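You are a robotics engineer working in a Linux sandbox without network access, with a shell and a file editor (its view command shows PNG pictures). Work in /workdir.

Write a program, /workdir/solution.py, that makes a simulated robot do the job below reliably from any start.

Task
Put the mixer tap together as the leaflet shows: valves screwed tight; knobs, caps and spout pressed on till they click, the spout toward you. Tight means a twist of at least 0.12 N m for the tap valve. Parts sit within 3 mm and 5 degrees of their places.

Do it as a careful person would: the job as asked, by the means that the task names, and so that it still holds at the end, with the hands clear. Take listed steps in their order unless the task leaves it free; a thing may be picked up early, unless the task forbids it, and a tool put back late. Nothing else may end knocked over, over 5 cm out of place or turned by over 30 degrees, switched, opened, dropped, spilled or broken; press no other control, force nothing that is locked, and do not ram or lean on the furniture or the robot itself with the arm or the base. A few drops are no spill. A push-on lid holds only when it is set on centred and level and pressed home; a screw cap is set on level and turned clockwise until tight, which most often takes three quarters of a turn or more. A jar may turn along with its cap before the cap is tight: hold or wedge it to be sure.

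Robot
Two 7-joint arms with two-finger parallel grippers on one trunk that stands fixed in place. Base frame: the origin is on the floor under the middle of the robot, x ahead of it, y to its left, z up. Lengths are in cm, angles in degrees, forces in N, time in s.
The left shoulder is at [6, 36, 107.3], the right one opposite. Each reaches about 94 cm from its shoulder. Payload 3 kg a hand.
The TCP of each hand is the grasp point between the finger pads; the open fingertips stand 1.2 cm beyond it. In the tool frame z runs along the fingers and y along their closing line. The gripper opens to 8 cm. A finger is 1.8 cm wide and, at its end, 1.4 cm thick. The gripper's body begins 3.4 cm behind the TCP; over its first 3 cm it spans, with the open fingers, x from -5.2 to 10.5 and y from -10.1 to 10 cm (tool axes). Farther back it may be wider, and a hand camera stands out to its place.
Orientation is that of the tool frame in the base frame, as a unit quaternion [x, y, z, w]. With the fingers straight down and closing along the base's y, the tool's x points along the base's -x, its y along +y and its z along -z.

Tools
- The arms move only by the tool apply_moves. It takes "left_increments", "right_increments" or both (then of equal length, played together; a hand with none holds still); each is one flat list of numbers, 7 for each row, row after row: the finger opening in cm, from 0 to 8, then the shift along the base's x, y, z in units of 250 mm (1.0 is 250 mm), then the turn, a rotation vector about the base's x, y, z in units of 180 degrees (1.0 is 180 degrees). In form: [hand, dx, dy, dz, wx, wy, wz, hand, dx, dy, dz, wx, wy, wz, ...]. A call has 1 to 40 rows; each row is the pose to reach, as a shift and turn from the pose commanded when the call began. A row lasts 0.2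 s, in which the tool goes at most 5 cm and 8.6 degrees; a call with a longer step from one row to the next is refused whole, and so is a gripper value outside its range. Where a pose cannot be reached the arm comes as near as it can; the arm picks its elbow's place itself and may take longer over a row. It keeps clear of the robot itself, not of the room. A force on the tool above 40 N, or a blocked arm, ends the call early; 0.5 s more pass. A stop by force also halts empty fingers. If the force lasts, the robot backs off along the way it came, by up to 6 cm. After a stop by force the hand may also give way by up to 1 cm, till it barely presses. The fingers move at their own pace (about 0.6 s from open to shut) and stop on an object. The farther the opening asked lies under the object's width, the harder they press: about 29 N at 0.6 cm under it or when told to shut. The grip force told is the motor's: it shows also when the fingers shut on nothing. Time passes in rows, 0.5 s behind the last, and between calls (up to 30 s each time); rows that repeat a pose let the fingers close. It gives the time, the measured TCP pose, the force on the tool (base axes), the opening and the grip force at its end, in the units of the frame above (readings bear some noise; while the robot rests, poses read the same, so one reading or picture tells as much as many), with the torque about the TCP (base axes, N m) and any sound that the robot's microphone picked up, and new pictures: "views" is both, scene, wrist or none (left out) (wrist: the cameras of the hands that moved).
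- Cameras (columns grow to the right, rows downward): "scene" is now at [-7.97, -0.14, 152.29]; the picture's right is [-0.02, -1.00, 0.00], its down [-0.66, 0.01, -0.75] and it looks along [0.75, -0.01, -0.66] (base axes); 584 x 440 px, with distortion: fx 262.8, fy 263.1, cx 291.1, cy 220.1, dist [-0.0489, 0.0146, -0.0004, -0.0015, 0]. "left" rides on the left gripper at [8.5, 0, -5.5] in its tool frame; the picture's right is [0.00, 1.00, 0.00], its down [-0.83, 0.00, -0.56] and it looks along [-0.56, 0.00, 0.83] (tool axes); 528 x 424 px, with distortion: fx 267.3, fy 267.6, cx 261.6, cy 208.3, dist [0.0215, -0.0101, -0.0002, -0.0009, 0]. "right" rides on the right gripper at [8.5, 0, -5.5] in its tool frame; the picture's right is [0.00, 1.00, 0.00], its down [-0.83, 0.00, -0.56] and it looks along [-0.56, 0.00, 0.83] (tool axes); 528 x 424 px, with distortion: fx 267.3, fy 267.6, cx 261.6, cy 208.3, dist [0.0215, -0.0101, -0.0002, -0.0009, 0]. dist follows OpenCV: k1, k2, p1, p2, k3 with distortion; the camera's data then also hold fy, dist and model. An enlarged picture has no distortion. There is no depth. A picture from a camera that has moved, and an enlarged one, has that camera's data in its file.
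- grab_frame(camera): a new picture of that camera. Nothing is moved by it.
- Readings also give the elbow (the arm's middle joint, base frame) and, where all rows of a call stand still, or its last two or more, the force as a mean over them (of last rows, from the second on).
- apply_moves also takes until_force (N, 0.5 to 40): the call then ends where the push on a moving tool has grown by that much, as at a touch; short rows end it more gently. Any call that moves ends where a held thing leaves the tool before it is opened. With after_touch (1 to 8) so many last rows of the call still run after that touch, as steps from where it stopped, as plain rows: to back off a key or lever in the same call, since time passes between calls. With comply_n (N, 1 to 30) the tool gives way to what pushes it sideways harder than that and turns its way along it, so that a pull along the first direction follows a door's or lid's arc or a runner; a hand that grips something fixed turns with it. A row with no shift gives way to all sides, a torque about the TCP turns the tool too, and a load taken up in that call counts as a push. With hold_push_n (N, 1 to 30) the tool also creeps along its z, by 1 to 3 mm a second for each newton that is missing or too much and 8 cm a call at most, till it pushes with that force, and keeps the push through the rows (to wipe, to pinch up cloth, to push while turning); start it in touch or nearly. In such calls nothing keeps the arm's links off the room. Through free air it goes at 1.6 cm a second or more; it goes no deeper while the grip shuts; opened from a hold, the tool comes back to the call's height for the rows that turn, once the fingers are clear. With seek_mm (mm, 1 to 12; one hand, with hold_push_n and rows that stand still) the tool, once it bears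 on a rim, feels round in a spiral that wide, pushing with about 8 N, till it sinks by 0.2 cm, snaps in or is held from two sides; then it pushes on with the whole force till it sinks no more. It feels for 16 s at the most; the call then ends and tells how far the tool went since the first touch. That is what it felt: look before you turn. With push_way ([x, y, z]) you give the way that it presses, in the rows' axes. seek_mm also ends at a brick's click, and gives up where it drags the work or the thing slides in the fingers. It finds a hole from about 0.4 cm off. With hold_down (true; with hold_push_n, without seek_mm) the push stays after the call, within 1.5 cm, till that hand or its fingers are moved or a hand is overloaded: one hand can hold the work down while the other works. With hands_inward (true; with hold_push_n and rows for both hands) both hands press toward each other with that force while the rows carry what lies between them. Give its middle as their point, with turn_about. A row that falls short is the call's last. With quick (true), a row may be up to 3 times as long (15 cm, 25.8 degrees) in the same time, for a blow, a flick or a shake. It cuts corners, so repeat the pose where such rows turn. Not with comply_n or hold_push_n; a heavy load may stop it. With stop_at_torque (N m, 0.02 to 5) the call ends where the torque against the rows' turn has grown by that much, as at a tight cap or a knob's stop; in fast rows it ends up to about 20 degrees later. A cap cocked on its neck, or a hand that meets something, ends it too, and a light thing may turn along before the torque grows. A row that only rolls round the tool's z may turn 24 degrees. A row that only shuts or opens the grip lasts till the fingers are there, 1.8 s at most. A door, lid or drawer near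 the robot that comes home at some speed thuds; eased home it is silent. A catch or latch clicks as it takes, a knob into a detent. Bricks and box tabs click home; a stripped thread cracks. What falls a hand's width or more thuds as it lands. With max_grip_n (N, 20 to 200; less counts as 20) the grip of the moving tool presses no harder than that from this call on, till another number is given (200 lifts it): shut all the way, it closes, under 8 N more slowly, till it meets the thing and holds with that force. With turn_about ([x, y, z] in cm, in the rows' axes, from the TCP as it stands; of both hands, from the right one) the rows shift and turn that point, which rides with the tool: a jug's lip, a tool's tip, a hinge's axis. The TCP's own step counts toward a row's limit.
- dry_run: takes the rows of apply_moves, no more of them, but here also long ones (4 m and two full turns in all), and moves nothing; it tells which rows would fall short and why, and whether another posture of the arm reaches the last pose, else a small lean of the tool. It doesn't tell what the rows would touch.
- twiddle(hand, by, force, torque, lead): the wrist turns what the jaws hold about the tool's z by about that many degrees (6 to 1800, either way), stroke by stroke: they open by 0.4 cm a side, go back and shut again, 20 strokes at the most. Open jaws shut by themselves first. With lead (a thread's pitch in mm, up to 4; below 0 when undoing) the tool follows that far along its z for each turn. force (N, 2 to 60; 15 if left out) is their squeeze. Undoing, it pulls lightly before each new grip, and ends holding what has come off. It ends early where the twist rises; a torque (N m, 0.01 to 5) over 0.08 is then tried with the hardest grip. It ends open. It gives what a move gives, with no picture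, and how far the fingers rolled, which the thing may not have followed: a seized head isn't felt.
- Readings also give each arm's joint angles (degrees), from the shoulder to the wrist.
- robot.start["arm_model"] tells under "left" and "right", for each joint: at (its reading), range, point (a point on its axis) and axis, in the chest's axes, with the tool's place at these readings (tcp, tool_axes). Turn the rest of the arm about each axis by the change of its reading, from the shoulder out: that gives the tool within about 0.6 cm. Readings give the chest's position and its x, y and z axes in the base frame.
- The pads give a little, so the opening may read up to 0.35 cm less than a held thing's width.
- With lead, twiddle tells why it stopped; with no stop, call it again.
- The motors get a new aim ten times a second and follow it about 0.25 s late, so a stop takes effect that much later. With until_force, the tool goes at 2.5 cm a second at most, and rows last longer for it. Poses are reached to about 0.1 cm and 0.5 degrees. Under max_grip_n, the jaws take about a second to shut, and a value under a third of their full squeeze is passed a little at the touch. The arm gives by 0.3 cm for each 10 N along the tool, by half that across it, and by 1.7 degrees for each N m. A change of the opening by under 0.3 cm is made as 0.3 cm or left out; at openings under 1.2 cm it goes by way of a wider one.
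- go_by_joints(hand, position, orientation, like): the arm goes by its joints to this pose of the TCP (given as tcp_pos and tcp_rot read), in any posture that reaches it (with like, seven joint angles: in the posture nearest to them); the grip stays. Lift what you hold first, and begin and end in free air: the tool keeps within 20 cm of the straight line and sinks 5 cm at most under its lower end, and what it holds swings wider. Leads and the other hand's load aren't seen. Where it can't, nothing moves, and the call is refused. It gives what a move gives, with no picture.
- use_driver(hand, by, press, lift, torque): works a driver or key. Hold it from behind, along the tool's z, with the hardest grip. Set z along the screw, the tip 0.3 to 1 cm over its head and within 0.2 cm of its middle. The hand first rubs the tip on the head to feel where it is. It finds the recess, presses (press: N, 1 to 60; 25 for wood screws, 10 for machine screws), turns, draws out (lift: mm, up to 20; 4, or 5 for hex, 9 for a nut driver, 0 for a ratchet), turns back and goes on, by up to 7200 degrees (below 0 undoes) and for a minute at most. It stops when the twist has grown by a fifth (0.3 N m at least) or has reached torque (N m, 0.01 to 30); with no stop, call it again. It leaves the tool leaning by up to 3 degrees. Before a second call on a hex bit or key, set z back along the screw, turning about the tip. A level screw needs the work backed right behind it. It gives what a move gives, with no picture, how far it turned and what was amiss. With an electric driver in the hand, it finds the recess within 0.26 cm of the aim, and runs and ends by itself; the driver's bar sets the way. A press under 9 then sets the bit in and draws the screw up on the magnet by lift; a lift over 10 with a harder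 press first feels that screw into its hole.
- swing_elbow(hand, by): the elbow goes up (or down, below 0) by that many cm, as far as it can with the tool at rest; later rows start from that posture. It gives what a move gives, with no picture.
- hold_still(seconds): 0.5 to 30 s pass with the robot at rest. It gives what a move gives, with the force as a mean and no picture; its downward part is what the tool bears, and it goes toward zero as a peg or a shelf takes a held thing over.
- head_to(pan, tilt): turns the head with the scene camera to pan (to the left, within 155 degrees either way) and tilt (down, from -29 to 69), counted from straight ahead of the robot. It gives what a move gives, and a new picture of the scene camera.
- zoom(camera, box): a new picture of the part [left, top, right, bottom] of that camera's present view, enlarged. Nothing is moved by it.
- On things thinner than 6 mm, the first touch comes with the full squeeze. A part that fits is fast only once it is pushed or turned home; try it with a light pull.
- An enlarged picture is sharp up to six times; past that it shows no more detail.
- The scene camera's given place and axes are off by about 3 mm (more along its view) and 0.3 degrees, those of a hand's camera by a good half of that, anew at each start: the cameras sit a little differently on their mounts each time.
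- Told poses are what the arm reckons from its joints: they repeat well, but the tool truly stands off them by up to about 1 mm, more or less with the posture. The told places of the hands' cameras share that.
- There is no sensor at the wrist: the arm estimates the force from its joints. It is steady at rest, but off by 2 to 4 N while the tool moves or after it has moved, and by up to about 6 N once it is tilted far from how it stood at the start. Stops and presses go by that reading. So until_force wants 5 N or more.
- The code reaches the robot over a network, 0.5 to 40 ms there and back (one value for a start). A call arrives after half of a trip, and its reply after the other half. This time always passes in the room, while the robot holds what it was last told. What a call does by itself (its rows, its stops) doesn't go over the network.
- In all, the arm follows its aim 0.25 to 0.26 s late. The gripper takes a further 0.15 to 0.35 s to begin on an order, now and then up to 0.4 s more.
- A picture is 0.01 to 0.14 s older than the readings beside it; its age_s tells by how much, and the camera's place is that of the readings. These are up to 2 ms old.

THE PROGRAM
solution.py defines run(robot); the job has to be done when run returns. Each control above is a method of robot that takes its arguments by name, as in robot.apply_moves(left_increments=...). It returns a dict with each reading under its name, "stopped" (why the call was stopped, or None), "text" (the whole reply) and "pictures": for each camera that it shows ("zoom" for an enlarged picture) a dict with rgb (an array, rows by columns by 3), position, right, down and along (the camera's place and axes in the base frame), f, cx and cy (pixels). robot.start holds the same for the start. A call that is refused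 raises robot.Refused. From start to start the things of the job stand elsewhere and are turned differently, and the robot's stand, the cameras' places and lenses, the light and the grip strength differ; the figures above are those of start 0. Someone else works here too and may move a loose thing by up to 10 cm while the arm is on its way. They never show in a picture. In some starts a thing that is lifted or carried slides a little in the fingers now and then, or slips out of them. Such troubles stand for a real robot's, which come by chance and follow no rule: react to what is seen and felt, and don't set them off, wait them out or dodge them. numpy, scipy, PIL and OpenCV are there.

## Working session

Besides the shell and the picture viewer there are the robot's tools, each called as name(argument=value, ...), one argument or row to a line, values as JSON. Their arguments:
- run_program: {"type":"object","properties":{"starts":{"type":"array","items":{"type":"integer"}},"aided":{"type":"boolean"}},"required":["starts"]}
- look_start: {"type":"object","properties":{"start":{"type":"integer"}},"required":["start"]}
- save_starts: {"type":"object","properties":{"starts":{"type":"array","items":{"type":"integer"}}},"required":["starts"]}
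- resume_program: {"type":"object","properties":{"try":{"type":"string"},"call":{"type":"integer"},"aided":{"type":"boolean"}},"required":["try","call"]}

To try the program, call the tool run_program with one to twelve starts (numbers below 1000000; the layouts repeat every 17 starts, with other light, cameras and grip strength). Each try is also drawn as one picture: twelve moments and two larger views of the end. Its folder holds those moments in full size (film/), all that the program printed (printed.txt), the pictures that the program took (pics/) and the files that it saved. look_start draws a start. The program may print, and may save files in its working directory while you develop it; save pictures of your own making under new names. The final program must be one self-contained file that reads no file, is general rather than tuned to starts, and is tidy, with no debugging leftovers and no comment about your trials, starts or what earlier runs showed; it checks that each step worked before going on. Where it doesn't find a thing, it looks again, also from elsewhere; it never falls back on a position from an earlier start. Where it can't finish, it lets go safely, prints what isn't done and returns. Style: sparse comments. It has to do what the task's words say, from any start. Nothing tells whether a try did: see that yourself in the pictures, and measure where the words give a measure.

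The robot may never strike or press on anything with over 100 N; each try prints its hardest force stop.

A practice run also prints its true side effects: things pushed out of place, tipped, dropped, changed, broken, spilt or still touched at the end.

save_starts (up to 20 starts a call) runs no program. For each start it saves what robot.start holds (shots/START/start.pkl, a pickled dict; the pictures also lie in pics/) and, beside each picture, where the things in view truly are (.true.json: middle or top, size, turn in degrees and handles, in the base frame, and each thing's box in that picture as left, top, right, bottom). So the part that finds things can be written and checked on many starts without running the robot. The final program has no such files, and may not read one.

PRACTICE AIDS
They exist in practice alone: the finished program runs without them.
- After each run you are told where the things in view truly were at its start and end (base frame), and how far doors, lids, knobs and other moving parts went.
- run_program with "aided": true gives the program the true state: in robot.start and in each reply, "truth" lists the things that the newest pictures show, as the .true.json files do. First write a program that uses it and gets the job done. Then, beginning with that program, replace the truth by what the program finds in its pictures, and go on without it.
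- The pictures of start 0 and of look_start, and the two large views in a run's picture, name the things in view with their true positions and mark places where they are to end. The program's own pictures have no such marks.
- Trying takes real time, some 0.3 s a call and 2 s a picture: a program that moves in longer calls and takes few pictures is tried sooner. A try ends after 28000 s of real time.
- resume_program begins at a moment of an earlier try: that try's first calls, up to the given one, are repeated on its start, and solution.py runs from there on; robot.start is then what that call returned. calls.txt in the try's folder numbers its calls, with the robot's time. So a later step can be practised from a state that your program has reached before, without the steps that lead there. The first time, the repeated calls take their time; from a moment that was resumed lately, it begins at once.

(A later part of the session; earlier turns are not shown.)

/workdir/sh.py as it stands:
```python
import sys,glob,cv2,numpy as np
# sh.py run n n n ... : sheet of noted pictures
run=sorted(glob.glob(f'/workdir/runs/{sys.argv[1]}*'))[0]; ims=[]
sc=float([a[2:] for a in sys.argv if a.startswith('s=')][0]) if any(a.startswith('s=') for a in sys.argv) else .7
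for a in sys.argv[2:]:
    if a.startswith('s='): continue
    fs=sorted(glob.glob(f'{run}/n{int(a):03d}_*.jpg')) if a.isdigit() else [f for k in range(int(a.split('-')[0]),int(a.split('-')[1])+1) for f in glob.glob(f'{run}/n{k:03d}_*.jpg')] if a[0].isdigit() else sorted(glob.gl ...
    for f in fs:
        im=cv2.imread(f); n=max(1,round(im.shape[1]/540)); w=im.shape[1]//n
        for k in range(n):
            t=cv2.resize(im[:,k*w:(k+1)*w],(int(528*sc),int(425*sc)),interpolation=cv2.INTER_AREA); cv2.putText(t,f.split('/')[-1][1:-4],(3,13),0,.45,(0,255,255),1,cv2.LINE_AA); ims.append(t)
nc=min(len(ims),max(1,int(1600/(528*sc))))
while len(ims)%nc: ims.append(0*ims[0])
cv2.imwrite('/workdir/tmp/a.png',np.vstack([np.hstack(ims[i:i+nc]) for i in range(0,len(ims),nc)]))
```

```bash
cd /workdir && sed -n 128,172p runs/051_start66/notes.txt | grep -v " flown\| fly " | cut -c1-170 | head -32; python sh.py 051_start66 133-160 s=.42
```

```text
128 mark 0.609 [-0.031  0.065 -0.006]
129 in ["stopped in row 6 (left hand): the force on the tool changed by as much as was asked; the commanded pose now lies on the row's line, as far along as the tool got"
130 after washer jumper 0.398 0.96 [-0.047  0.102 -1.003] [-0.01   0.024  1.   ] TRUE d[-0.    0.07 -0.08] tilt 19
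131 seated True True True
132 plan valve seal 3.261 ('left', 0.0, False) q=[12, 0] mb=569 t=513 real=1115 cpu=329
133 sight valve seal 0.516 [50.814 -8.677 76.229] [0.126 0.141 0.011] [ 0. -0.  1.] TRUE d[ 0.09 -0.12 -0.03] tilt 0
134 down [ 0.076  0.027 -0.001] 0.75 [-0.5 -1.6  1.5] False
135 grip 1.26 3.02 39.3
136 onward fit 0.204
137 event left apply_moves stopped in row 8 (left hand): the held thing left the tool; the commanded pose is now the measured one ['stopped in row 8 (left hand): the held
138 travel ['stopped in row 8 (left hand): the held thing left the tool; the commanded pose is now the measured one'] [-15.378 -19.956  -4.099] [  25.5   39.6    9.2   99
139 TROUBLE the valve seal slipped out of the hand
140 hunt [61.47  -0.743 74.018] ['valve seal']
141 maybe valve seal 0.417 [ 53.91  -12.727  74.218] [-0.  0.  1.]
144 fallen valve seal 0.399 [ 54.779 -11.911  76.494] 0.0 TRUE d[ 0.02  0.01 -0.09] tilt 0
145 hunt [65.712  6.329 74.018] ['valve seal']
148 maybe valve seal 0.351 [ 56.472 -12.356  74.22 ] [-0.  0.  1.]
153 fallen valve seal 0.422 [ 54.799 -11.937  76.511] 0.0 TRUE d[ 0.    0.04 -0.11] tilt 0
154 hunt [ 57.23  -13.471  74.018] ['valve seal']
155 maybe valve seal 0.309 [ 54.366 -11.228  74.218] [-0.  0.  1.]
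156 fallen valve seal 0.418 [ 54.796 -11.91   76.518] 0.0 TRUE d[ 0.    0.01 -0.12] tilt 0
157 hunt [65.712  6.329 74.018] ['valve seal']
158 hunt [74.195 17.645 74.018] ['valve seal']
161 hunt [48.742  3.498 74.018] ['valve seal']
164 hunt [74.196 11.988 74.018] ['valve seal']
165 hunt [78.434 36.03  74.018] ['valve seal']
166 hunt [61.466 21.885 74.018] ['valve seal']
167 hunt [69.957 -9.226 74.018] ['valve seal']
170 hunt [78.437 19.06  74.018] ['valve seal']
171 hunt [65.711 11.986 74.018] ['valve seal']
172 hunt [95.408 16.234 74.018] ['valve seal']
```

View /workdir/tmp/a.png

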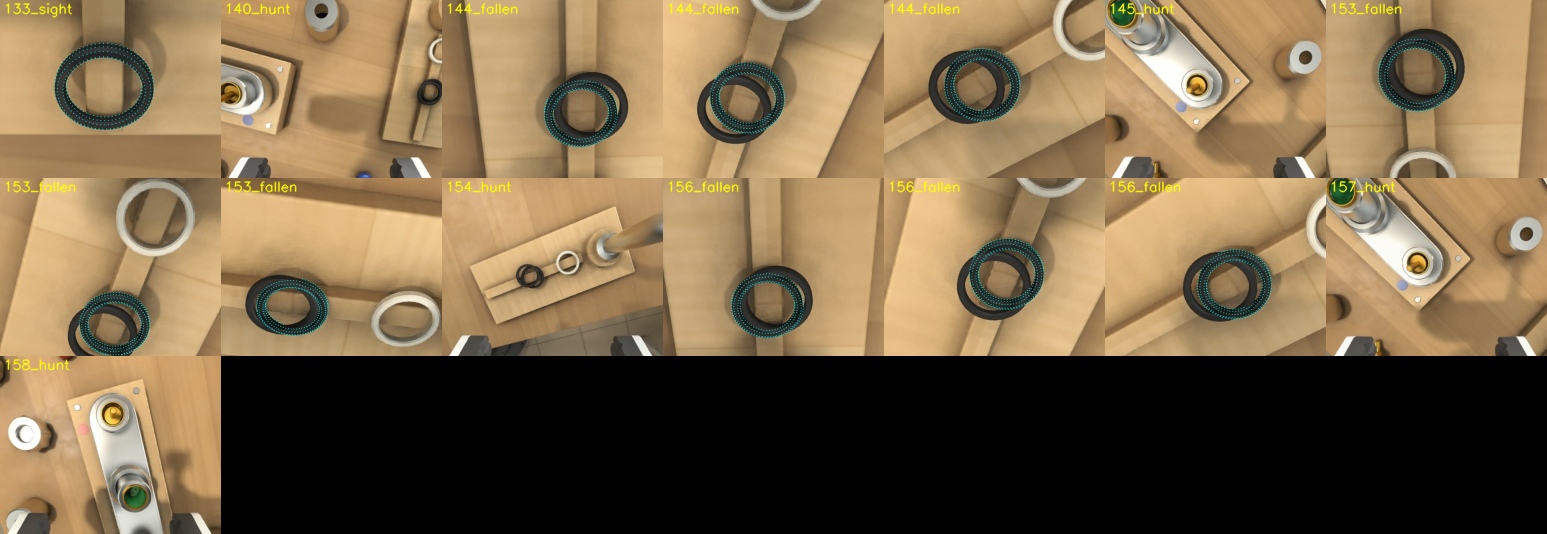

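```bash
cd /workdir && ls && wc -l src/*.py && cat src/90_job.py
```

```text
__pycache__
an.py
an2.py
build.sh
dev.py
ed.py
final.py
geo.py
lib0.py
mkfinal.py
mont.py
no.py
notes.txt
ov.py
ov.txt
pics
runs
sh.py
shots
solution.py
src
start0
sv
t1.py
t10.py
t11.py
t12.py
t13.py
t14.py
t15.py
t16.py
t17.py
t18.py
t19.py
t2.py
t20.py
t21.py
t22.py
t23.py
t24.py
t25.py
t26.py
t27.py
t3.py
t4.py
t5.py
t6.py
t7.py
t8.py
t9.py
taps.pkl
tmp
x1.py
x10.py
x11.py
x2.py
x3.py
x4.py
x5.py
x6.py
x7.py
x8.py
x9.py
    48 src/00_head.py
    26 src/05_dev.py
   157 src/10_view.py
   200 src/20_solid.py
    45 src/22_fit.py
   121 src/25_parts.py
   175 src/27_find.py
   112 src/30_arm.py
   125 src/35_room.py
   295 src/40_hand.py
   132 src/50_grips.py
   174 src/60_bench.py
   218 src/70_plan.py
   204 src/75_scout.py
   235 src/80_job.py
   189 src/85_fitter.py
   180 src/90_job.py
  2636 total
# ---------------------------------------------------------------- the job

class Job(Fitter):
    def held_grip(self, thing):
        if not thing.rough:
            thing.held = centred(thing.kind, thing.held)
        return Grip(thing.kind, thing.held.inverse(), rough=thing.rough)

    def advance(self, step):
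        """Makes the next move toward a step; tells when the step is done."""
        bench, hand = self.bench, self.holder()
        if hand is None:
            if bench.missing():
                self.look_again(step)
                return self.done(step)
            things = [t for t in bench.things if t.kind is step.kind and t.loose]
            plans = [(Planner(bench, self.hands, step, t).begin(), t) for t in things]
            way, thing = min(plans, key=lambda plan: plan[0].cost)
            note("plan", step.kind.name, way.cost, way.hand and (way.hand.name, way.grip.tilt, way.grip.rough), hand_time(self))
            if way.cost < 60 or not self.make_room(thing, way.cost):
                if way.hand is None:
                    self.lose(thing, "can't be got at")
                self.pick(thing, way)
            return False
        self.check_load(hand)
        self.park(self.other(hand))
        planner = Planner(bench, self.hands, step, hand.load)
        way = planner.onward(hand, self.held_grip(hand.load))
        note("onward", way.action, way.cost)
        if way.cost > 2 * HOPELESS:
            raise Trouble(f"there is no way on with the {step.kind.name}")
        if way.action == "hand over":
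            self.hand_over(planner, way)
        elif way.action == "fit":
            self.fit(step, way)
        elif step.kind is SPOUT and upright(way.tool @ hand.load.held):
            self.lower(hand, step._replace(low=-1.5), way.tool, (way.tool @ hand.load.held).r)
            self.let_go(hand)
            hand.line(hand.pose + 4 * Z)
        else:
            self.set_down(way)
        return self.done(step)

    def look_again(self, step=None):
        """Searches near where a thing was last, on the step's post, and then everywhere."""
        bench = self.bench
        self.look_near(self.clue)
        for thing in bench.missing()[:1]:
            if step and thing.kind is step.kind and norm((self.clue - bench.post(step.post).p)[:2]) < 7:
                self.look_on_post(thing, step)
        if bench.missing():
            self.look_everywhere(self.clue)
        if bench.missing():
            raise Trouble(f"the {bench.missing()[0].kind.name} can't be found")

    def done(self, step):
        return any(t.step is step for t in self.bench.things)

    def planner(self, thing):
        return Planner(self.bench, self.hands, [s for s in STEPS if s.kind is thing.kind][-1], thing)

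    def gets_shut_in(self, thing):
        """Whether the growing tap would make the thing hard to get at."""
        bench, planner = self.bench, self.planner(thing)
        before = STEPS[:STEPS.index(planner.step)]
        if thing.pose is None or bench.on_rack(thing) or len(before) < 8:
            return False
        now = cheapest(planner.takes([thing.pose])[0]).cost
        for step in before:
            planner.here.add(bench.goal(step, step.home).apply(step.kind.skin))
        later = cheapest(planner.takes([thing.pose])[0]).cost
        note("later", thing.kind.name, now, later)
        return later > 14 and (later > now + 3 or later > HOPELESS)

    def clear_the_way(self):
        for thing in sorted(self.bench.things, key=lambda t: -t.kind.shape.top):
            for _ in range(3):
                if not self.gets_shut_in(thing):
                    break
                self.persist(lambda: self.move_aside(thing))

    def make_room(self, thing, cost):
        """Moves a neighbour that makes a thing hard to get at; tells whether there was one to move."""
        bench = self.bench
        near = [t for t in bench.standing(thing) if t.loose and not bench.on_rack(t) and t not in thing.made_room
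                and norm(t.middle - thing.middle) < 11]
        for other in sorted(near, key=lambda t: norm(t.middle - thing.middle)):
            pose, other.pose = other.pose, None
            gain = min(cost, 2 * HOPELESS) - self.planner(thing).begin().cost
            other.pose = pose
            planner = self.planner(other)
            if (gain > 8 or cost > HOPELESS) and planner.begin([planner.relayed]).cost < 45:
                thing.made_room.append(other)
                self.persist(lambda: self.move_aside(other))
                return True
        return False

    def move_aside(self, thing):
        """Makes the next move toward having the thing on a free spot; tells when there is no more to do."""
        hand = self.holder()
        if hand is None and self.bench.missing():
            self.look_again()
            return True
        planner = self.planner(thing)
        if hand is None:
            way = planner.begin([planner.relayed])
            note("aside", thing.kind.name, way.cost)
            return way.hand is None or self.pick(thing, way)
        way = planner.relayed(hand, self.held_grip(thing))
        if way.cost > 2 * HOPELESS:
            raise Trouble(f"there is no place for the {thing.kind.name}")
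        self.set_down(way)
        return True

    def recover(self):
        """Lifts the hands clear after a mishap."""
        for hand in self.hands:
            try:
                self.check_load(hand)
            except Trouble as trouble:
                print(f"Trying again: {trouble}.")
            if hand.pose.p[2] < self.bench.table + 18 and not self.other(hand).load:
                hand.line(hand.pose + 5 * Z, step=2)

    def persist(self, move):
        """Repeats a move until it tells that it is done."""
        mishaps = 0
        for _ in range(40):
            try:
                if move():
                    return
            except (Trouble, self.robot.Refused) as trouble:
                mishaps += 1
                note("TROUBLE", trouble)
                if mishaps > 7:
                    raise
                print(f"Trying again: {trouble}.")
                self.recover()
        raise Trouble("a step takes too many moves")

    def assemble(self):
        for hand in self.hands:
            hand.calibrate()
            hand.grip = 8.0
        self.park(*self.hands)
        self.find_bench()
        self.clue = self.bench.tap.p
        self.clear_the_way()
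        for step in STEPS:
            self.persist(lambda: self.advance(step))

    def withdraw(self):
        """Sets down what a hand still holds, the spout on its post, and takes the hands away."""
        bench, hand = self.bench, self.holder()
        if hand:
            self.recover()
        if hand and hand.load:
            pose, lowest = hand.pose @ hand.load.held, hand.pose.apply(hand.skin())[:, 2].min()
            if hand.load.kind is SPOUT and upright(pose):
                shift = bench.goal(STEPS[-1], STEPS[-1].low).p - pose.p
            else:
                spot = (bench.free_spots(hand.load, 1) or [bench.tap.apply(-12 * X)])[0]
                shift = spot - [*pose.p[:2], lowest - 0.1]
            tool = hand.pose + shift
            self.go(hand, tool + HOVER * Z)
            hand.descend(tool, 8, 0.7)
            self.let_go(hand)
            hand.line(hand.pose + HOVER * Z)
        self.park(*self.hands)


def run(robot):
    job = Job(robot)
    for stage in (job.assemble, job.withdraw):
        try:
            stage()
        except (Trouble, robot.Refused) as trouble:
            print(f"Stopped: {trouble}.")
    left = [step.kind.name for step in STEPS if not (job.bench and job.done(step))]
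    print("Not fitted: " + ", ".join(left) + "." if left else "The tap is assembled.")
```

```bash
cd /workdir && cat src/80_job.py
```

```text
# ---------------------------------------------------------------- handling parts

class Handler(Scout):
    """Picks parts up, sets them down and passes them from hand to hand."""

    def __init__(self, robot):
        super().__init__(robot)
        self.clue = None
        self.failed_meetings = []

    def holder(self):
        return next((hand for hand in self.hands if hand.load), None)

    def lose(self, thing, why):
        """Marks a thing as missing, to be looked for near where it was."""
        for hand in self.hands:
            if hand.load is thing:
                hand.load, thing.pose = None, hand.pose @ thing.held
                hand.jaws(hand.opening + 1.2)
        self.clue = thing.middle
        thing.pose = thing.held = thing.step = None
        raise Trouble(f"the {thing.kind.name} {why}")

    def check_load(self, hand):
        if hand.load and (hand.dropped or hand.opening < hand.least_opening):
            self.lose(hand.load, "slipped out of the hand")

    def go(self, hand, goal):
        try:
            super().go(hand, goal)
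        finally:
            self.check_load(hand)

    def sight(self, hand, thing):
        """Measures where a loose thing lies, from just above it."""
        kind, bench = thing.kind, self.bench
        view = hand.look(thing.middle, kind.size + 1.2)
        view.screens += bench.screens(thing.middle, thing)
        support, pose = settle([view], kind.shape, thing.pose, 1.1)
        if kind is SPOUT and upright(pose):
            support, pose = max((refine([view], kind.shape, about(pose, pose.p, turn(Z, a)), [0.3, 0.3, 0.05, 3, 3, 5])
                                 for a in range(-20, 21, 4)), key=lambda fit: fit[0])
        note("sight", kind.name, support, pose.p, pose.p - thing.pose.p, pose.axis, tru(hand, kind, pose), pics=drawn([view], kind.shape, pose))
        if support < (0.27 if upright(pose) else 0.2):
            for other in [t for t in bench.things if t is not thing and bench.on_rack(t) and bench.on_rack(thing)]:
                other.pose = None
            self.lose(thing, "is no longer where it was")
        if bench.on_rack(thing):
            bench.shift_rack((pose.p - thing.pose.p) * [1, 1, 0])
        thing.pose, thing.sighted = resting(kind, pose), True

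    def sight_neighbours(self, hand, thing):
        bench = self.bench
        near = [t for t in bench.standing(thing) if t.loose and not t.sighted and not bench.on_rack(t)
                and norm(t.middle - thing.middle) < 11]
        view = hand.look(thing.middle, 13) if near else None
        for other in near:
            view.screens = [(hand.pose, Gripper(hand.opening))] + bench.screens(other.middle, other)
            if shown_share(view, other.kind.shape, other.pose) > 0.8:
                support, pose = settle([view], other.kind.shape, other.pose, 0.7, (4, 3, 2))
                note("neighbour", other.kind.name, support, pose.p - other.pose.p, tru(hand, other.kind, pose), pics=drawn([view], other.kind.shape, pose))
                if support > 0.35:
                    other.pose, other.sighted = resting(other.kind, pose), True

    def room_for(self, hand, thing, tool):
        pos, rot = tool.p[None], tool.r[None]
        if hand.arm.overreach(pos, rot)[0] > 0.3:
            return -1.0
        return self.bench.relief(thing).room(pos, rot, FINE_SKIN + hand.grip / 2 * FINE_SPREAD)[0]

    def pick(self, thing, way):
        """Picks the thing up, unless a close look calls for a new plan."""
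        hand, kind, grip, planned, known = way.hand, thing.kind, way.grip, thing.pose, thing.sighted
        self.park(self.other(hand))
        hand.grip = min(grip.wide, 8.0)
        expected = self.room_for(hand, thing, way.tool)
        self.go(hand, way.tool + HOVER * Z)
        self.sight(hand, thing)
        if expected < 1.5:
            self.sight_neighbours(hand, thing)
        tool = thing.pose @ planned.inverse() @ way.tool
        room = self.room_for(hand, thing, tool)
        if room < (min(0.1, expected - 0.05) if known else min(0.5, expected)):
            note("replan", room, expected)
            return
        if kind.shape is O_RING:
            tool += (0.1 if self.bench.over_ridge(thing, tool) else -0.07) * Z
        hand.mind_forearm(tool, self.bench.relief(thing))
        hand.line(tool + 4 * Z, hold=0)
        hand.land(tool + -0.1 * min(thing.misses, 2) * Z)
        note("down", hand.pose.p - tool.p, room, hand.reading("wrist_force"), self.bench.over_ridge(thing, tool))
        if not hand.at(tool, 0.35):
            thing.blocked.append(tool)
            raise Trouble(f"the hand didn't get down to the {kind.name}")
        hand.shut(grip.width)
        note("grip", hand.opening, grip.width, hand.reading("grip_force"))
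        least, most = (1.19, 3.1) if kind.soft else (1.6, 5) if grip.rough else (grip.width - 0.55, grip.width + 0.5)
        if not max(least, 0.25) < hand.opening < most:
            thing.misses += 1
            hand.jaws(grip.wide)
            raise Trouble(f"the jaws didn't close on the {kind.name}")
        held = hand.pose.inverse() @ thing.pose
        thing.rough = grip.rough
        hand.take_on(thing, held if grip.rough else centred(kind, held))
        if kind is SPOUT and upright(thing.pose):
            self.draw_spout(hand, thing.pose)
        else:
            hand.line(hand.pose + 3 * Z, step=1.5)
        self.check_load(hand)

    def draw_spout(self, hand, pose):
        """The spout jams in its socket and lifts the rack, unless it is tipped back and rocked."""
        start, centre, thing = hand.pose, pose.apply(1.05 * Z), hand.load
        tipped = about(start, centre, turn(pose.r[:, 1], -2) @ swing(pose.axis, Z))
        hand.line(tipped)
        hand.play([about(tipped, centre, turn(pose.r[:, 0], 2 * np.sin(i * np.pi / 4))) + i / 12 * Z
                   for i in (*range(33), 32)])
        self.check_load(hand)
        if pose.p[2] < self.bench.table + 2:
            lifted = hand.pose @ thing.held
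            view = hand.look(lifted.apply(2 * Z), 5)
            view.screens.append((lifted, SPOUT.shape))
            along, stays = (search([view], SPOUT_SOCKET, [p], grid(0.3, 0.3, 0.2, step=0.1), 0.05)[0]
                            for p in (lifted, Pose(pose.p)))
            note("rack", along, stays, pics=[(view,)])
            if along > max(stays, 0.12):
                hand.descend(tipped, 10, 0.3)
                hand.line(start)
                self.let_go(hand)
                raise Trouble("the rack came up with the spout")
        hand.line(hand.pose + 2 * Z, step=1)

    def study(self, hand):
        """Measures how a rigid part sits in the hand, if its body shows, and gives the part's pose."""
        self.check_load(hand)
        thing = hand.load
        kind, shape, pose = thing.kind, thing.kind.shape, hand.pose @ thing.held
        if kind.soft:
            return pose
        if kind is SPOUT and abs(thing.held.r[1, 1]) > 0.95:
            view = hand.look(pose.apply(3.5 * Z), 5)
        else:
            view = hand.look(pose.apply(kind.middle), kind.size + 0.8)
        if np.sum(outline(view, shape, pose, 0.3)[0][:, 2] < shape.top) < 10:
            return pose
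        axes, reaches = hand.pose.r, (12, 8, 6, 4, 3, 2)
        poses = [about(pose, pose.p, turn(pose.axis, a)) for a in (range(0, 60, 10) if kind is VALVE else (0,))]
        _, near = search([view], shape, poses, grid(0.15, 0, 0, step=0.03) @ axes.T, 0.03)
        support, near = refine([view], shape, near, [0.1, 0.05, 0.02, 1, 1, 3], axes, reaches)
        pad = hand.pose.apply(PAD)
        poses = [about(near, pad, turn(axes[:, 1], a)) for a in range(-24, 25, 4)]
        _, far = search([view], shape, poses, grid(0.8, 0, 0.8, step=0.05) @ axes.T, 0.04)
        better, far = refine([view], shape, far, [0.3, 0.05, 0.3, 1, 5, 3], axes, reaches)
        i = hand.pose.inverse()
        note("held", kind.name, hand.opening, thing.held.p, support, (i @ near).p, (i @ near).axis, better, (i @ far).p, (i @ far).axis, tru(hand, kind, near), "x", axes[:, 0], pics=drawn([view], shape, near) + drawn([view], shape, far))
        if better > max(0.3, (1.1 if norm(far.p - near.p) > 0.25 else 1.4) * support):
            note("slid", far.p - pose.p)
            pose = far
        elif support > 0.15:
            pose = near
        thing.held = hand.pose.inverse() @ pose
        return pose

    def let_go(self, hand):
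        thing = hand.load
        for opening in (2.2, 2.8, 3.7) if thing.kind.soft else (hand.opening + 0.4, hand.opening + 1.2):
            hand.jaws(opening)
        thing.pose, thing.held, thing.sighted, hand.load = hand.pose @ thing.held, None, False, None

    def set_down(self, way):
        hand, thing = way.hand, way.hand.load
        planned = way.tool @ thing.held
        self.go(hand, way.tool + 3 * Z)
        pose = hand.pose @ thing.held if thing.rough else self.study(hand)
        tool = about(hand.pose, pose.p, swing(pose.axis, planned.axis)) + (planned.p - pose.p)
        hand.descend(tool + 0.08 * Z, 8, 0.7)
        self.check_load(hand)
        self.let_go(hand)
        thing.pose = planned + (self.bench.table - planned.apply(thing.kind.skin)[:, 2].min()) * Z * upright(planned)
        hand.line(hand.pose + 4 * Z)
        if thing.kind is SPOUT and abs(planned.r[2, 1]) < 0.98:
            self.clue, thing.pose = thing.middle, None

    def hand_over(self, planner, way):
        taker, giver = way.hand, self.other(way.hand)
        thing, kind = giver.load, giver.load.kind
        meeting = next((m for m in planner.meetings(giver, way)
                        if all(norm(m.p - f.p) > 9 or norm(m.r - f.r) > 0.6 for f in self.failed_meetings)), None)
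        if meeting is None:
            self.failed_meetings.clear()
            raise Trouble("the hands can't meet")
        note("meet", meeting.p, meeting.axis, meeting.r[:, 0])
        self.failed_meetings.append(meeting)
        self.go(giver, meeting)
        self.study(giver)
        pose = giver.pose @ centred(kind, thing.held)
        taker.grip = min(way.grip.wide, 8.0)
        tool = pose @ way.grip.pose
        self.go(taker, tool + -12 * tool.axis)
        try:
            pose = self.take(taker, giver, way.grip, pose)
        except Trouble:
            taker.jaws(way.grip.wide)
            taker.line(tool + -12 * tool.axis)
            raise
        self.failed_meetings.pop()
        taker.take_on(thing, centred(kind, taker.pose.inverse() @ pose))
        giver.load, thing.pose = None, Pose(thing.pose.p)
        giver.jaws(giver.opening + 1.6)
        giver.line(giver.pose + -9 * giver.pose.axis)
        self.park(giver)

    def take(self, taker, giver, grip, pose):
        """Closes one hand on the part that the other offers; gives the part's pose."""
        kind, tool = giver.load.kind, pose @ grip.pose
        taker.line(tool + -4 * tool.axis)
        self.check_load(giver)
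        view = taker.look(pose.apply(kind.middle), kind.size + 1.1)
        view.screens.append((giver.pose, Gripper(giver.opening)))
        offered = giver.pose @ giver.load.held
        _, seen = search([view], kind.shape, [offered], grid(0.4, 0.4, 0.4, step=0.05), 0.04)
        support, seen = refine([view], kind.shape, seen, [0.15, 0.15, 0.15, 1, 1, 1])
        note("offer", support, seen.p - offered.p, seen.axis - offered.axis, pics=drawn([view], kind.shape, seen))
        if support > 0.2:
            pose = seen @ offered.inverse() @ pose
        tool = pose @ grip.pose
        taker.line(tool + -2.5 * tool.axis, hold=0)
        taker.line(tool, step=1.5, until_force=10)
        if not taker.at(tool, 0.3):
            raise Trouble("the hands didn't meet")
        taker.shut(grip.width)
        note("took", taker.opening, taker.reading("wrist_force"), giver.reading("wrist_force"))
        if abs(taker.opening - grip.width + 0.1) > 0.35:
            raise Trouble(f"the other hand didn't get hold of the {kind.name}")
        return pose
```

```bash
cd /workdir && cat src/75_scout.py
```

```text
# ---------------------------------------------------------------- looking round

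class Overview:
    """The scene camera's view, enlarged piece by piece as it is needed."""

    def __init__(self, robot, pan, tilt):
        self.robot, self.aim, self.tiles = robot, (pan, tilt), {}
        self.plain = View(robot.head_to(pan=pan, tilt=tilt)["pictures"]["scene"])

    def of(self, px):
        cell = self.plain.size / 6
        first, last = np.clip(np.array([px.min(0), px.max(0)]) // cell, 0, 5).astype(int)
        keys = list(itertools.product(range(first[0], last[0] + 1), range(first[1], last[1] + 1)))
        for key in keys:
            if key not in self.tiles:
                box = np.clip([key * cell - 2, key * cell + cell + 2], 0, self.plain.size).ravel()
                tile = self.robot.zoom(camera="scene", box=box.tolist())["pictures"]["zoom"]
                left, top, right, bottom = box.astype(int)
                exposure = tile["rgb"].mean() / self.plain.rgb[top:bottom, left:right].mean()
                self.tiles[key] = dict(tile, rgb=np.minimum(tile["rgb"] / exposure, 255).astype(np.uint8))
        return panorama([self.tiles[key] for key in keys])

    def around(self, tap):
        view = self.of(self.plain.project(tap.apply(grid(20, 40, 0, step=10))))
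        view.ground = tap.apply(grid(16, 30, 0, step=0.5))
        return view


class Scout:
    """Moves the hands out of each other's way and finds the things on the table."""

    def __init__(self, robot):
        readings = dict(robot.start)
        self.robot = robot
        self.hands = [Hand(robot, readings, name) for name in ("left", "right")]
        self.bench = self.aim = self.scene_shift = None
        self.examined = []

    def other(self, hand):
        return self.hands[hand is self.hands[0]]

    def parking(self, hand):
        side = 1 if hand is self.hands[0] else -1
        return Pose([38, 58 * side, 111], turn(Z, 35 * side) @ DOWN)

    def parked(self, hand):
        return norm(hand.pose.p - self.parking(hand).p) < 2

    def go(self, hand, goal):
        relief, other = self.bench.relief() if self.bench else Relief(0), self.other(hand)
        relief.heights = np.maximum(relief.heights, relief.table + 4)
        if self.bench and not self.parked(other):
            relief.add(other.pose.apply(np.vstack([other.skin(), FINE_SKIN])))
        hand.travel(goal, relief)

    def park(self, *hands):
        for hand in sorted(hands, key=lambda h: h.load is not None):
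            if not self.parked(hand):
                self.go(hand, self.parking(hand))

    def lookout(self, point, slant=0, hands=None, ways=range(0, 360, 30)):
        """Brings a hand's camera to so many degrees off straight above the point; gives that hand, if any can."""
        sight, relief, options = np.array([-np.sin(np.radians(25)), 0, np.cos(np.radians(25))]), self.bench.relief(), []
        for hand in hands or [h for h in self.hands if h.load is None]:
            tries = list(itertools.product((23, 29, 37), ways, (0, 12, 24, 36)))
            rots = [turn(Z, way) @ turn(Y, 25 - off) @ DOWN for _, way, off in tries]
            tools = [Pose(point - rot @ (far * sight + CAMERA.p), rot) for rot, (far, _, _) in zip(rots, tries)]
            cost = 2 * hand.rate(tools, 8, relief, 0) + [far / 3 + abs(off - slant) / 6 for far, _, off in tries]
            options.append(Way(cost.min() + 2 * self.parked(hand), "look", hand, None, tools[cost.argmin()]))
        way = cheapest(options)
        if way.cost > 50:
            return None
        self.park(self.other(way.hand))
        way.hand.grip = 8.0
        self.go(way.hand, way.tool)
        return way.hand

    def find_bench(self):
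        """Finds the tap with the scene camera and measures it with the hands' cameras."""
        for aim in ((0, 48), (35, 48), (-35, 48), (0, 30), (0, 64)):
            overview = Overview(self.robot, *aim)
            seen = find_tap(overview.of(overview.plain.size * np.array([[0.4], [0.6]])))
            if seen:
                break
        else:
            raise Trouble("the tap isn't in sight")
        self.aim, view = aim, overview.around(seen)
        self.bench = Bench(seen)
        self.bench.clutter = clutter(view, seen, self.bench.points())
        middle, across = seen.apply(SIDE * Z), bearing(seen.r[:, 1])
        views = [hand.look(middle, 11) for hand in self.hands for ways in (0, 180)
                 if self.lookout(middle, 36, [hand], across + ways + np.array([-30, 0, 30]))]
        sight = unit(middle - view.pos)
        poses = [seen + d * sight for d in np.arange(-2.4, 2.5, 0.3)]
        _, tap = search(views, TAP, poses, grid(0.8, 0.8, 0, step=0.1), 0.1)
        support, tap = max((refine(views, TAP, tap + dz * Z, [3, 3, 3, 0, 0, 3], reaches=(4, 3, 3, 2, 2, 2))
                            for dz in (-0.4, -0.2, 0, 0.2, 0.4)), key=lambda fit: fit[0])
        note("tap", support, seen.p, tap.p, bearing(tap.r[:, 0]), [refine(views[i:i + 2], TAP, tap, [3, 3, 3, 0, 0, 3], reaches=(3, 2))[1].p for i in (0, 2) if views[i:]], pics=drawn(views, TAP, tap))
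        if len(views) < 2 or support < 0.25:
            raise Trouble("the tap can't be measured")
        seen = Pose(view.on_level(view.project(middle), tap.p[2] + SIDE) - SIDE * Z, tap.r)
        self.scene_shift = tap.p - refine([view], TAP, seen, [3, 3, 0, 0, 0, 3], reaches=(4, 3, 2))[1].p
        view.pos = view.pos + self.scene_shift
        rough, self.bench = self.bench.clutter, Bench(tap)
        self.bench.clutter = rough
        self.take_stock(view)
        for hand in self.hands[::-1]:
            self.feel_height(hand)
        self.hunt(self.hidden(view))
        self.bench.clutter = clutter(view, tap, self.bench.points())
        note("clutter", pics=[(View(dict(rgb=cv2.resize(view.rgb, None, fx=.25, fy=.25, interpolation=cv2.INTER_AREA), position=view.pos, right=view.axes[0], down=view.axes[1], along=view.axes[2], f=view.f / 4, cx=view.c[0] / 4, cy=view.c[1] / 4)), np.array([[x + 5, y - 85, tap.p[2]] for y, x in np.argwhere(self.bench.clutter.heights[::8, ::8] > 0)]).reshape(-1, 3))])
        note("survey", [t.kind.name for t in self.bench.missing()], pics=[(View(dict(rgb=cv2.resize(view.rgb, None, fx=.5, fy=.5), position=view.pos, right=view.axes[0], down=view.axes[1], along=view.axes[2], f=view.f / 2, cx=view.c[0] / 2, cy=view.c[1] / 2)),)])

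    def feel_height(self, hand):
        """Touches a post with the shut fingertips, to set right how high the hand reckons it is."""
        tools = [self.bench.post(side) @ Pose((LIP + 1.2 + 0.014 * tilt) * Z, turn(Z, a) @ turn(Y, tilt) @ DOWN)
                 for tilt in (0, 5) for side in POSTS for a in range(0, 360, 30)]
        cost = hand.rate([t + 2 * Z for t in tools], 0, self.bench.relief()) + [angle(t.axis, -Z) for t in tools]
        if cost.min() < 30:
            tool, hand.grip = tools[cost.argmin()], 0.0
            self.park(self.other(hand))
            self.go(hand, tool + 3 * Z)
            hand.jaws(0)
            hand.line(tool + 0.6 * Z, step=1)
            for depth in (0.25, 0.5, 0.75):
                hand.play(rows_through([hand.pose, tool + -depth * Z], 0.1) + [tool + -depth * Z])
                error = hand.pose.p[2] - tool.p[2]
                note("feel", hand.name, angle(tool.axis, -Z), depth, error, hand.reading("wrist_force"), self.bench.table + error)
                if error + depth > 0.15:
                    hand.height_error += error
                    break
            hand.line(hand.pose + 4 * Z)
            hand.grip = 8.0

    def take_stock(self, view, fallen=False):
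        """Gives the missing things the places at which the view shows them."""
        bench, tries = self.bench, 0
        for merit, kind, pose in bench.sightings(view, fallen):
            least, middle = 0.22 if kind.colour == "brass" or kind is SPOUT else 0.33, pose.apply(kind.middle)
            if fallen:
                known = any(k is kind and norm(p - middle) < 1.5 for k, p in self.examined)
                if known or merit < 0.18 or tries > 2 or not bench.claimant(kind, pose):
                    continue
                self.examined.append((kind, middle))
                note("maybe", kind.name, merit, middle, pose.axis)
                tries, least, (merit, pose) = tries + 1, 0.28, self.examine(kind, pose)
            thing = bench.claimant(kind, pose)
            if thing and merit > least:
                thing.pose, thing.sighted = resting(kind, pose), False
                note("found", kind.name, merit, pose.p, pose.axis)
        bench.align_rack()

    def examine(self, kind, pose):
        """The support and pose of a part near the given pose, from views all round it."""
        middle, views = pose.apply(kind.middle), []
        for way in (0, 120, 240):
            hand = self.lookout(middle, 30, ways=way + np.array([-40, 0, 40]))
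            if hand:
                views.append(hand.look(middle, 17 if kind is SPOUT else kind.size + 2.5))
                views[-1].screens += self.bench.screens(middle)
        support, pose = locate(views, kind, pose, self.bench.levels()) if views else (0.0, pose)
        note("fallen", kind.name, support, pose.apply(kind.middle), angle(pose.axis, Z), views and tru(self.hands[0], kind, pose), pics=drawn(views, kind.shape, pose))
        return support, pose

    def hidden(self, view):
        """Weights for a hunt: high where the view can't show the table."""
        places = self.bench.places + Z
        view.screens = [(self.bench.tap, TAP)] + [(t.pose, t.kind.shape) for t in self.bench.standing()]
        weights = np.where(view.blocked(places), 1.0, 0.01)
        racked = [t for t in self.bench.things if t.loose and (t.kind.shape is O_RING or t.kind is SPOUT)]
        known = [t.pose.p for t in racked if t.pose]
        if 0 < len(known) < len(racked):
            weights += 3.0 * (np.linalg.norm(places - np.mean(known, 0), axis=1) < 9)
        return weights

    def hunt(self, weights, fallen=False, looks=12):
        """Looks down on the likeliest places until nothing is missing."""
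        bench = self.bench
        near = np.exp(-(np.linalg.norm(bench.places[:, None] - bench.places[::3], axis=2) / 9) ** 2)
        for _ in range(looks):
            if not bench.missing() or weights.max() < 1e-3:
                return
            centre = bench.places[::3][np.argmax(weights @ near)]
            weights[np.linalg.norm(bench.places - centre, axis=1) < 7] *= 0.02
            hand = self.lookout(centre)
            if hand:
                view = hand.look(centre, 13)
                note("hunt", centre, [t.kind.name for t in bench.missing()], pics=[(view,)])
                self.take_stock(view, fallen)
                weights[view.inside(view.project(bench.places), 40) & ~view.blocked(bench.places + Z)] = 0

    def look_near(self, clue):
        self.examined.clear()
        self.hunt(self.nearness(clue), True, 2)

    def nearness(self, clue):
        return np.exp(-(np.linalg.norm((self.bench.places - clue)[:, :2], axis=1) / 8) ** 2)

    def look_everywhere(self, clue):
        self.park(*self.hands)
        view = Overview(self.robot, *self.aim).around(self.bench.tap)
        view.pos = view.pos + self.scene_shift
        self.take_stock(view, True)
        self.hunt(self.hidden(view) + self.nearness(clue), True)
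```

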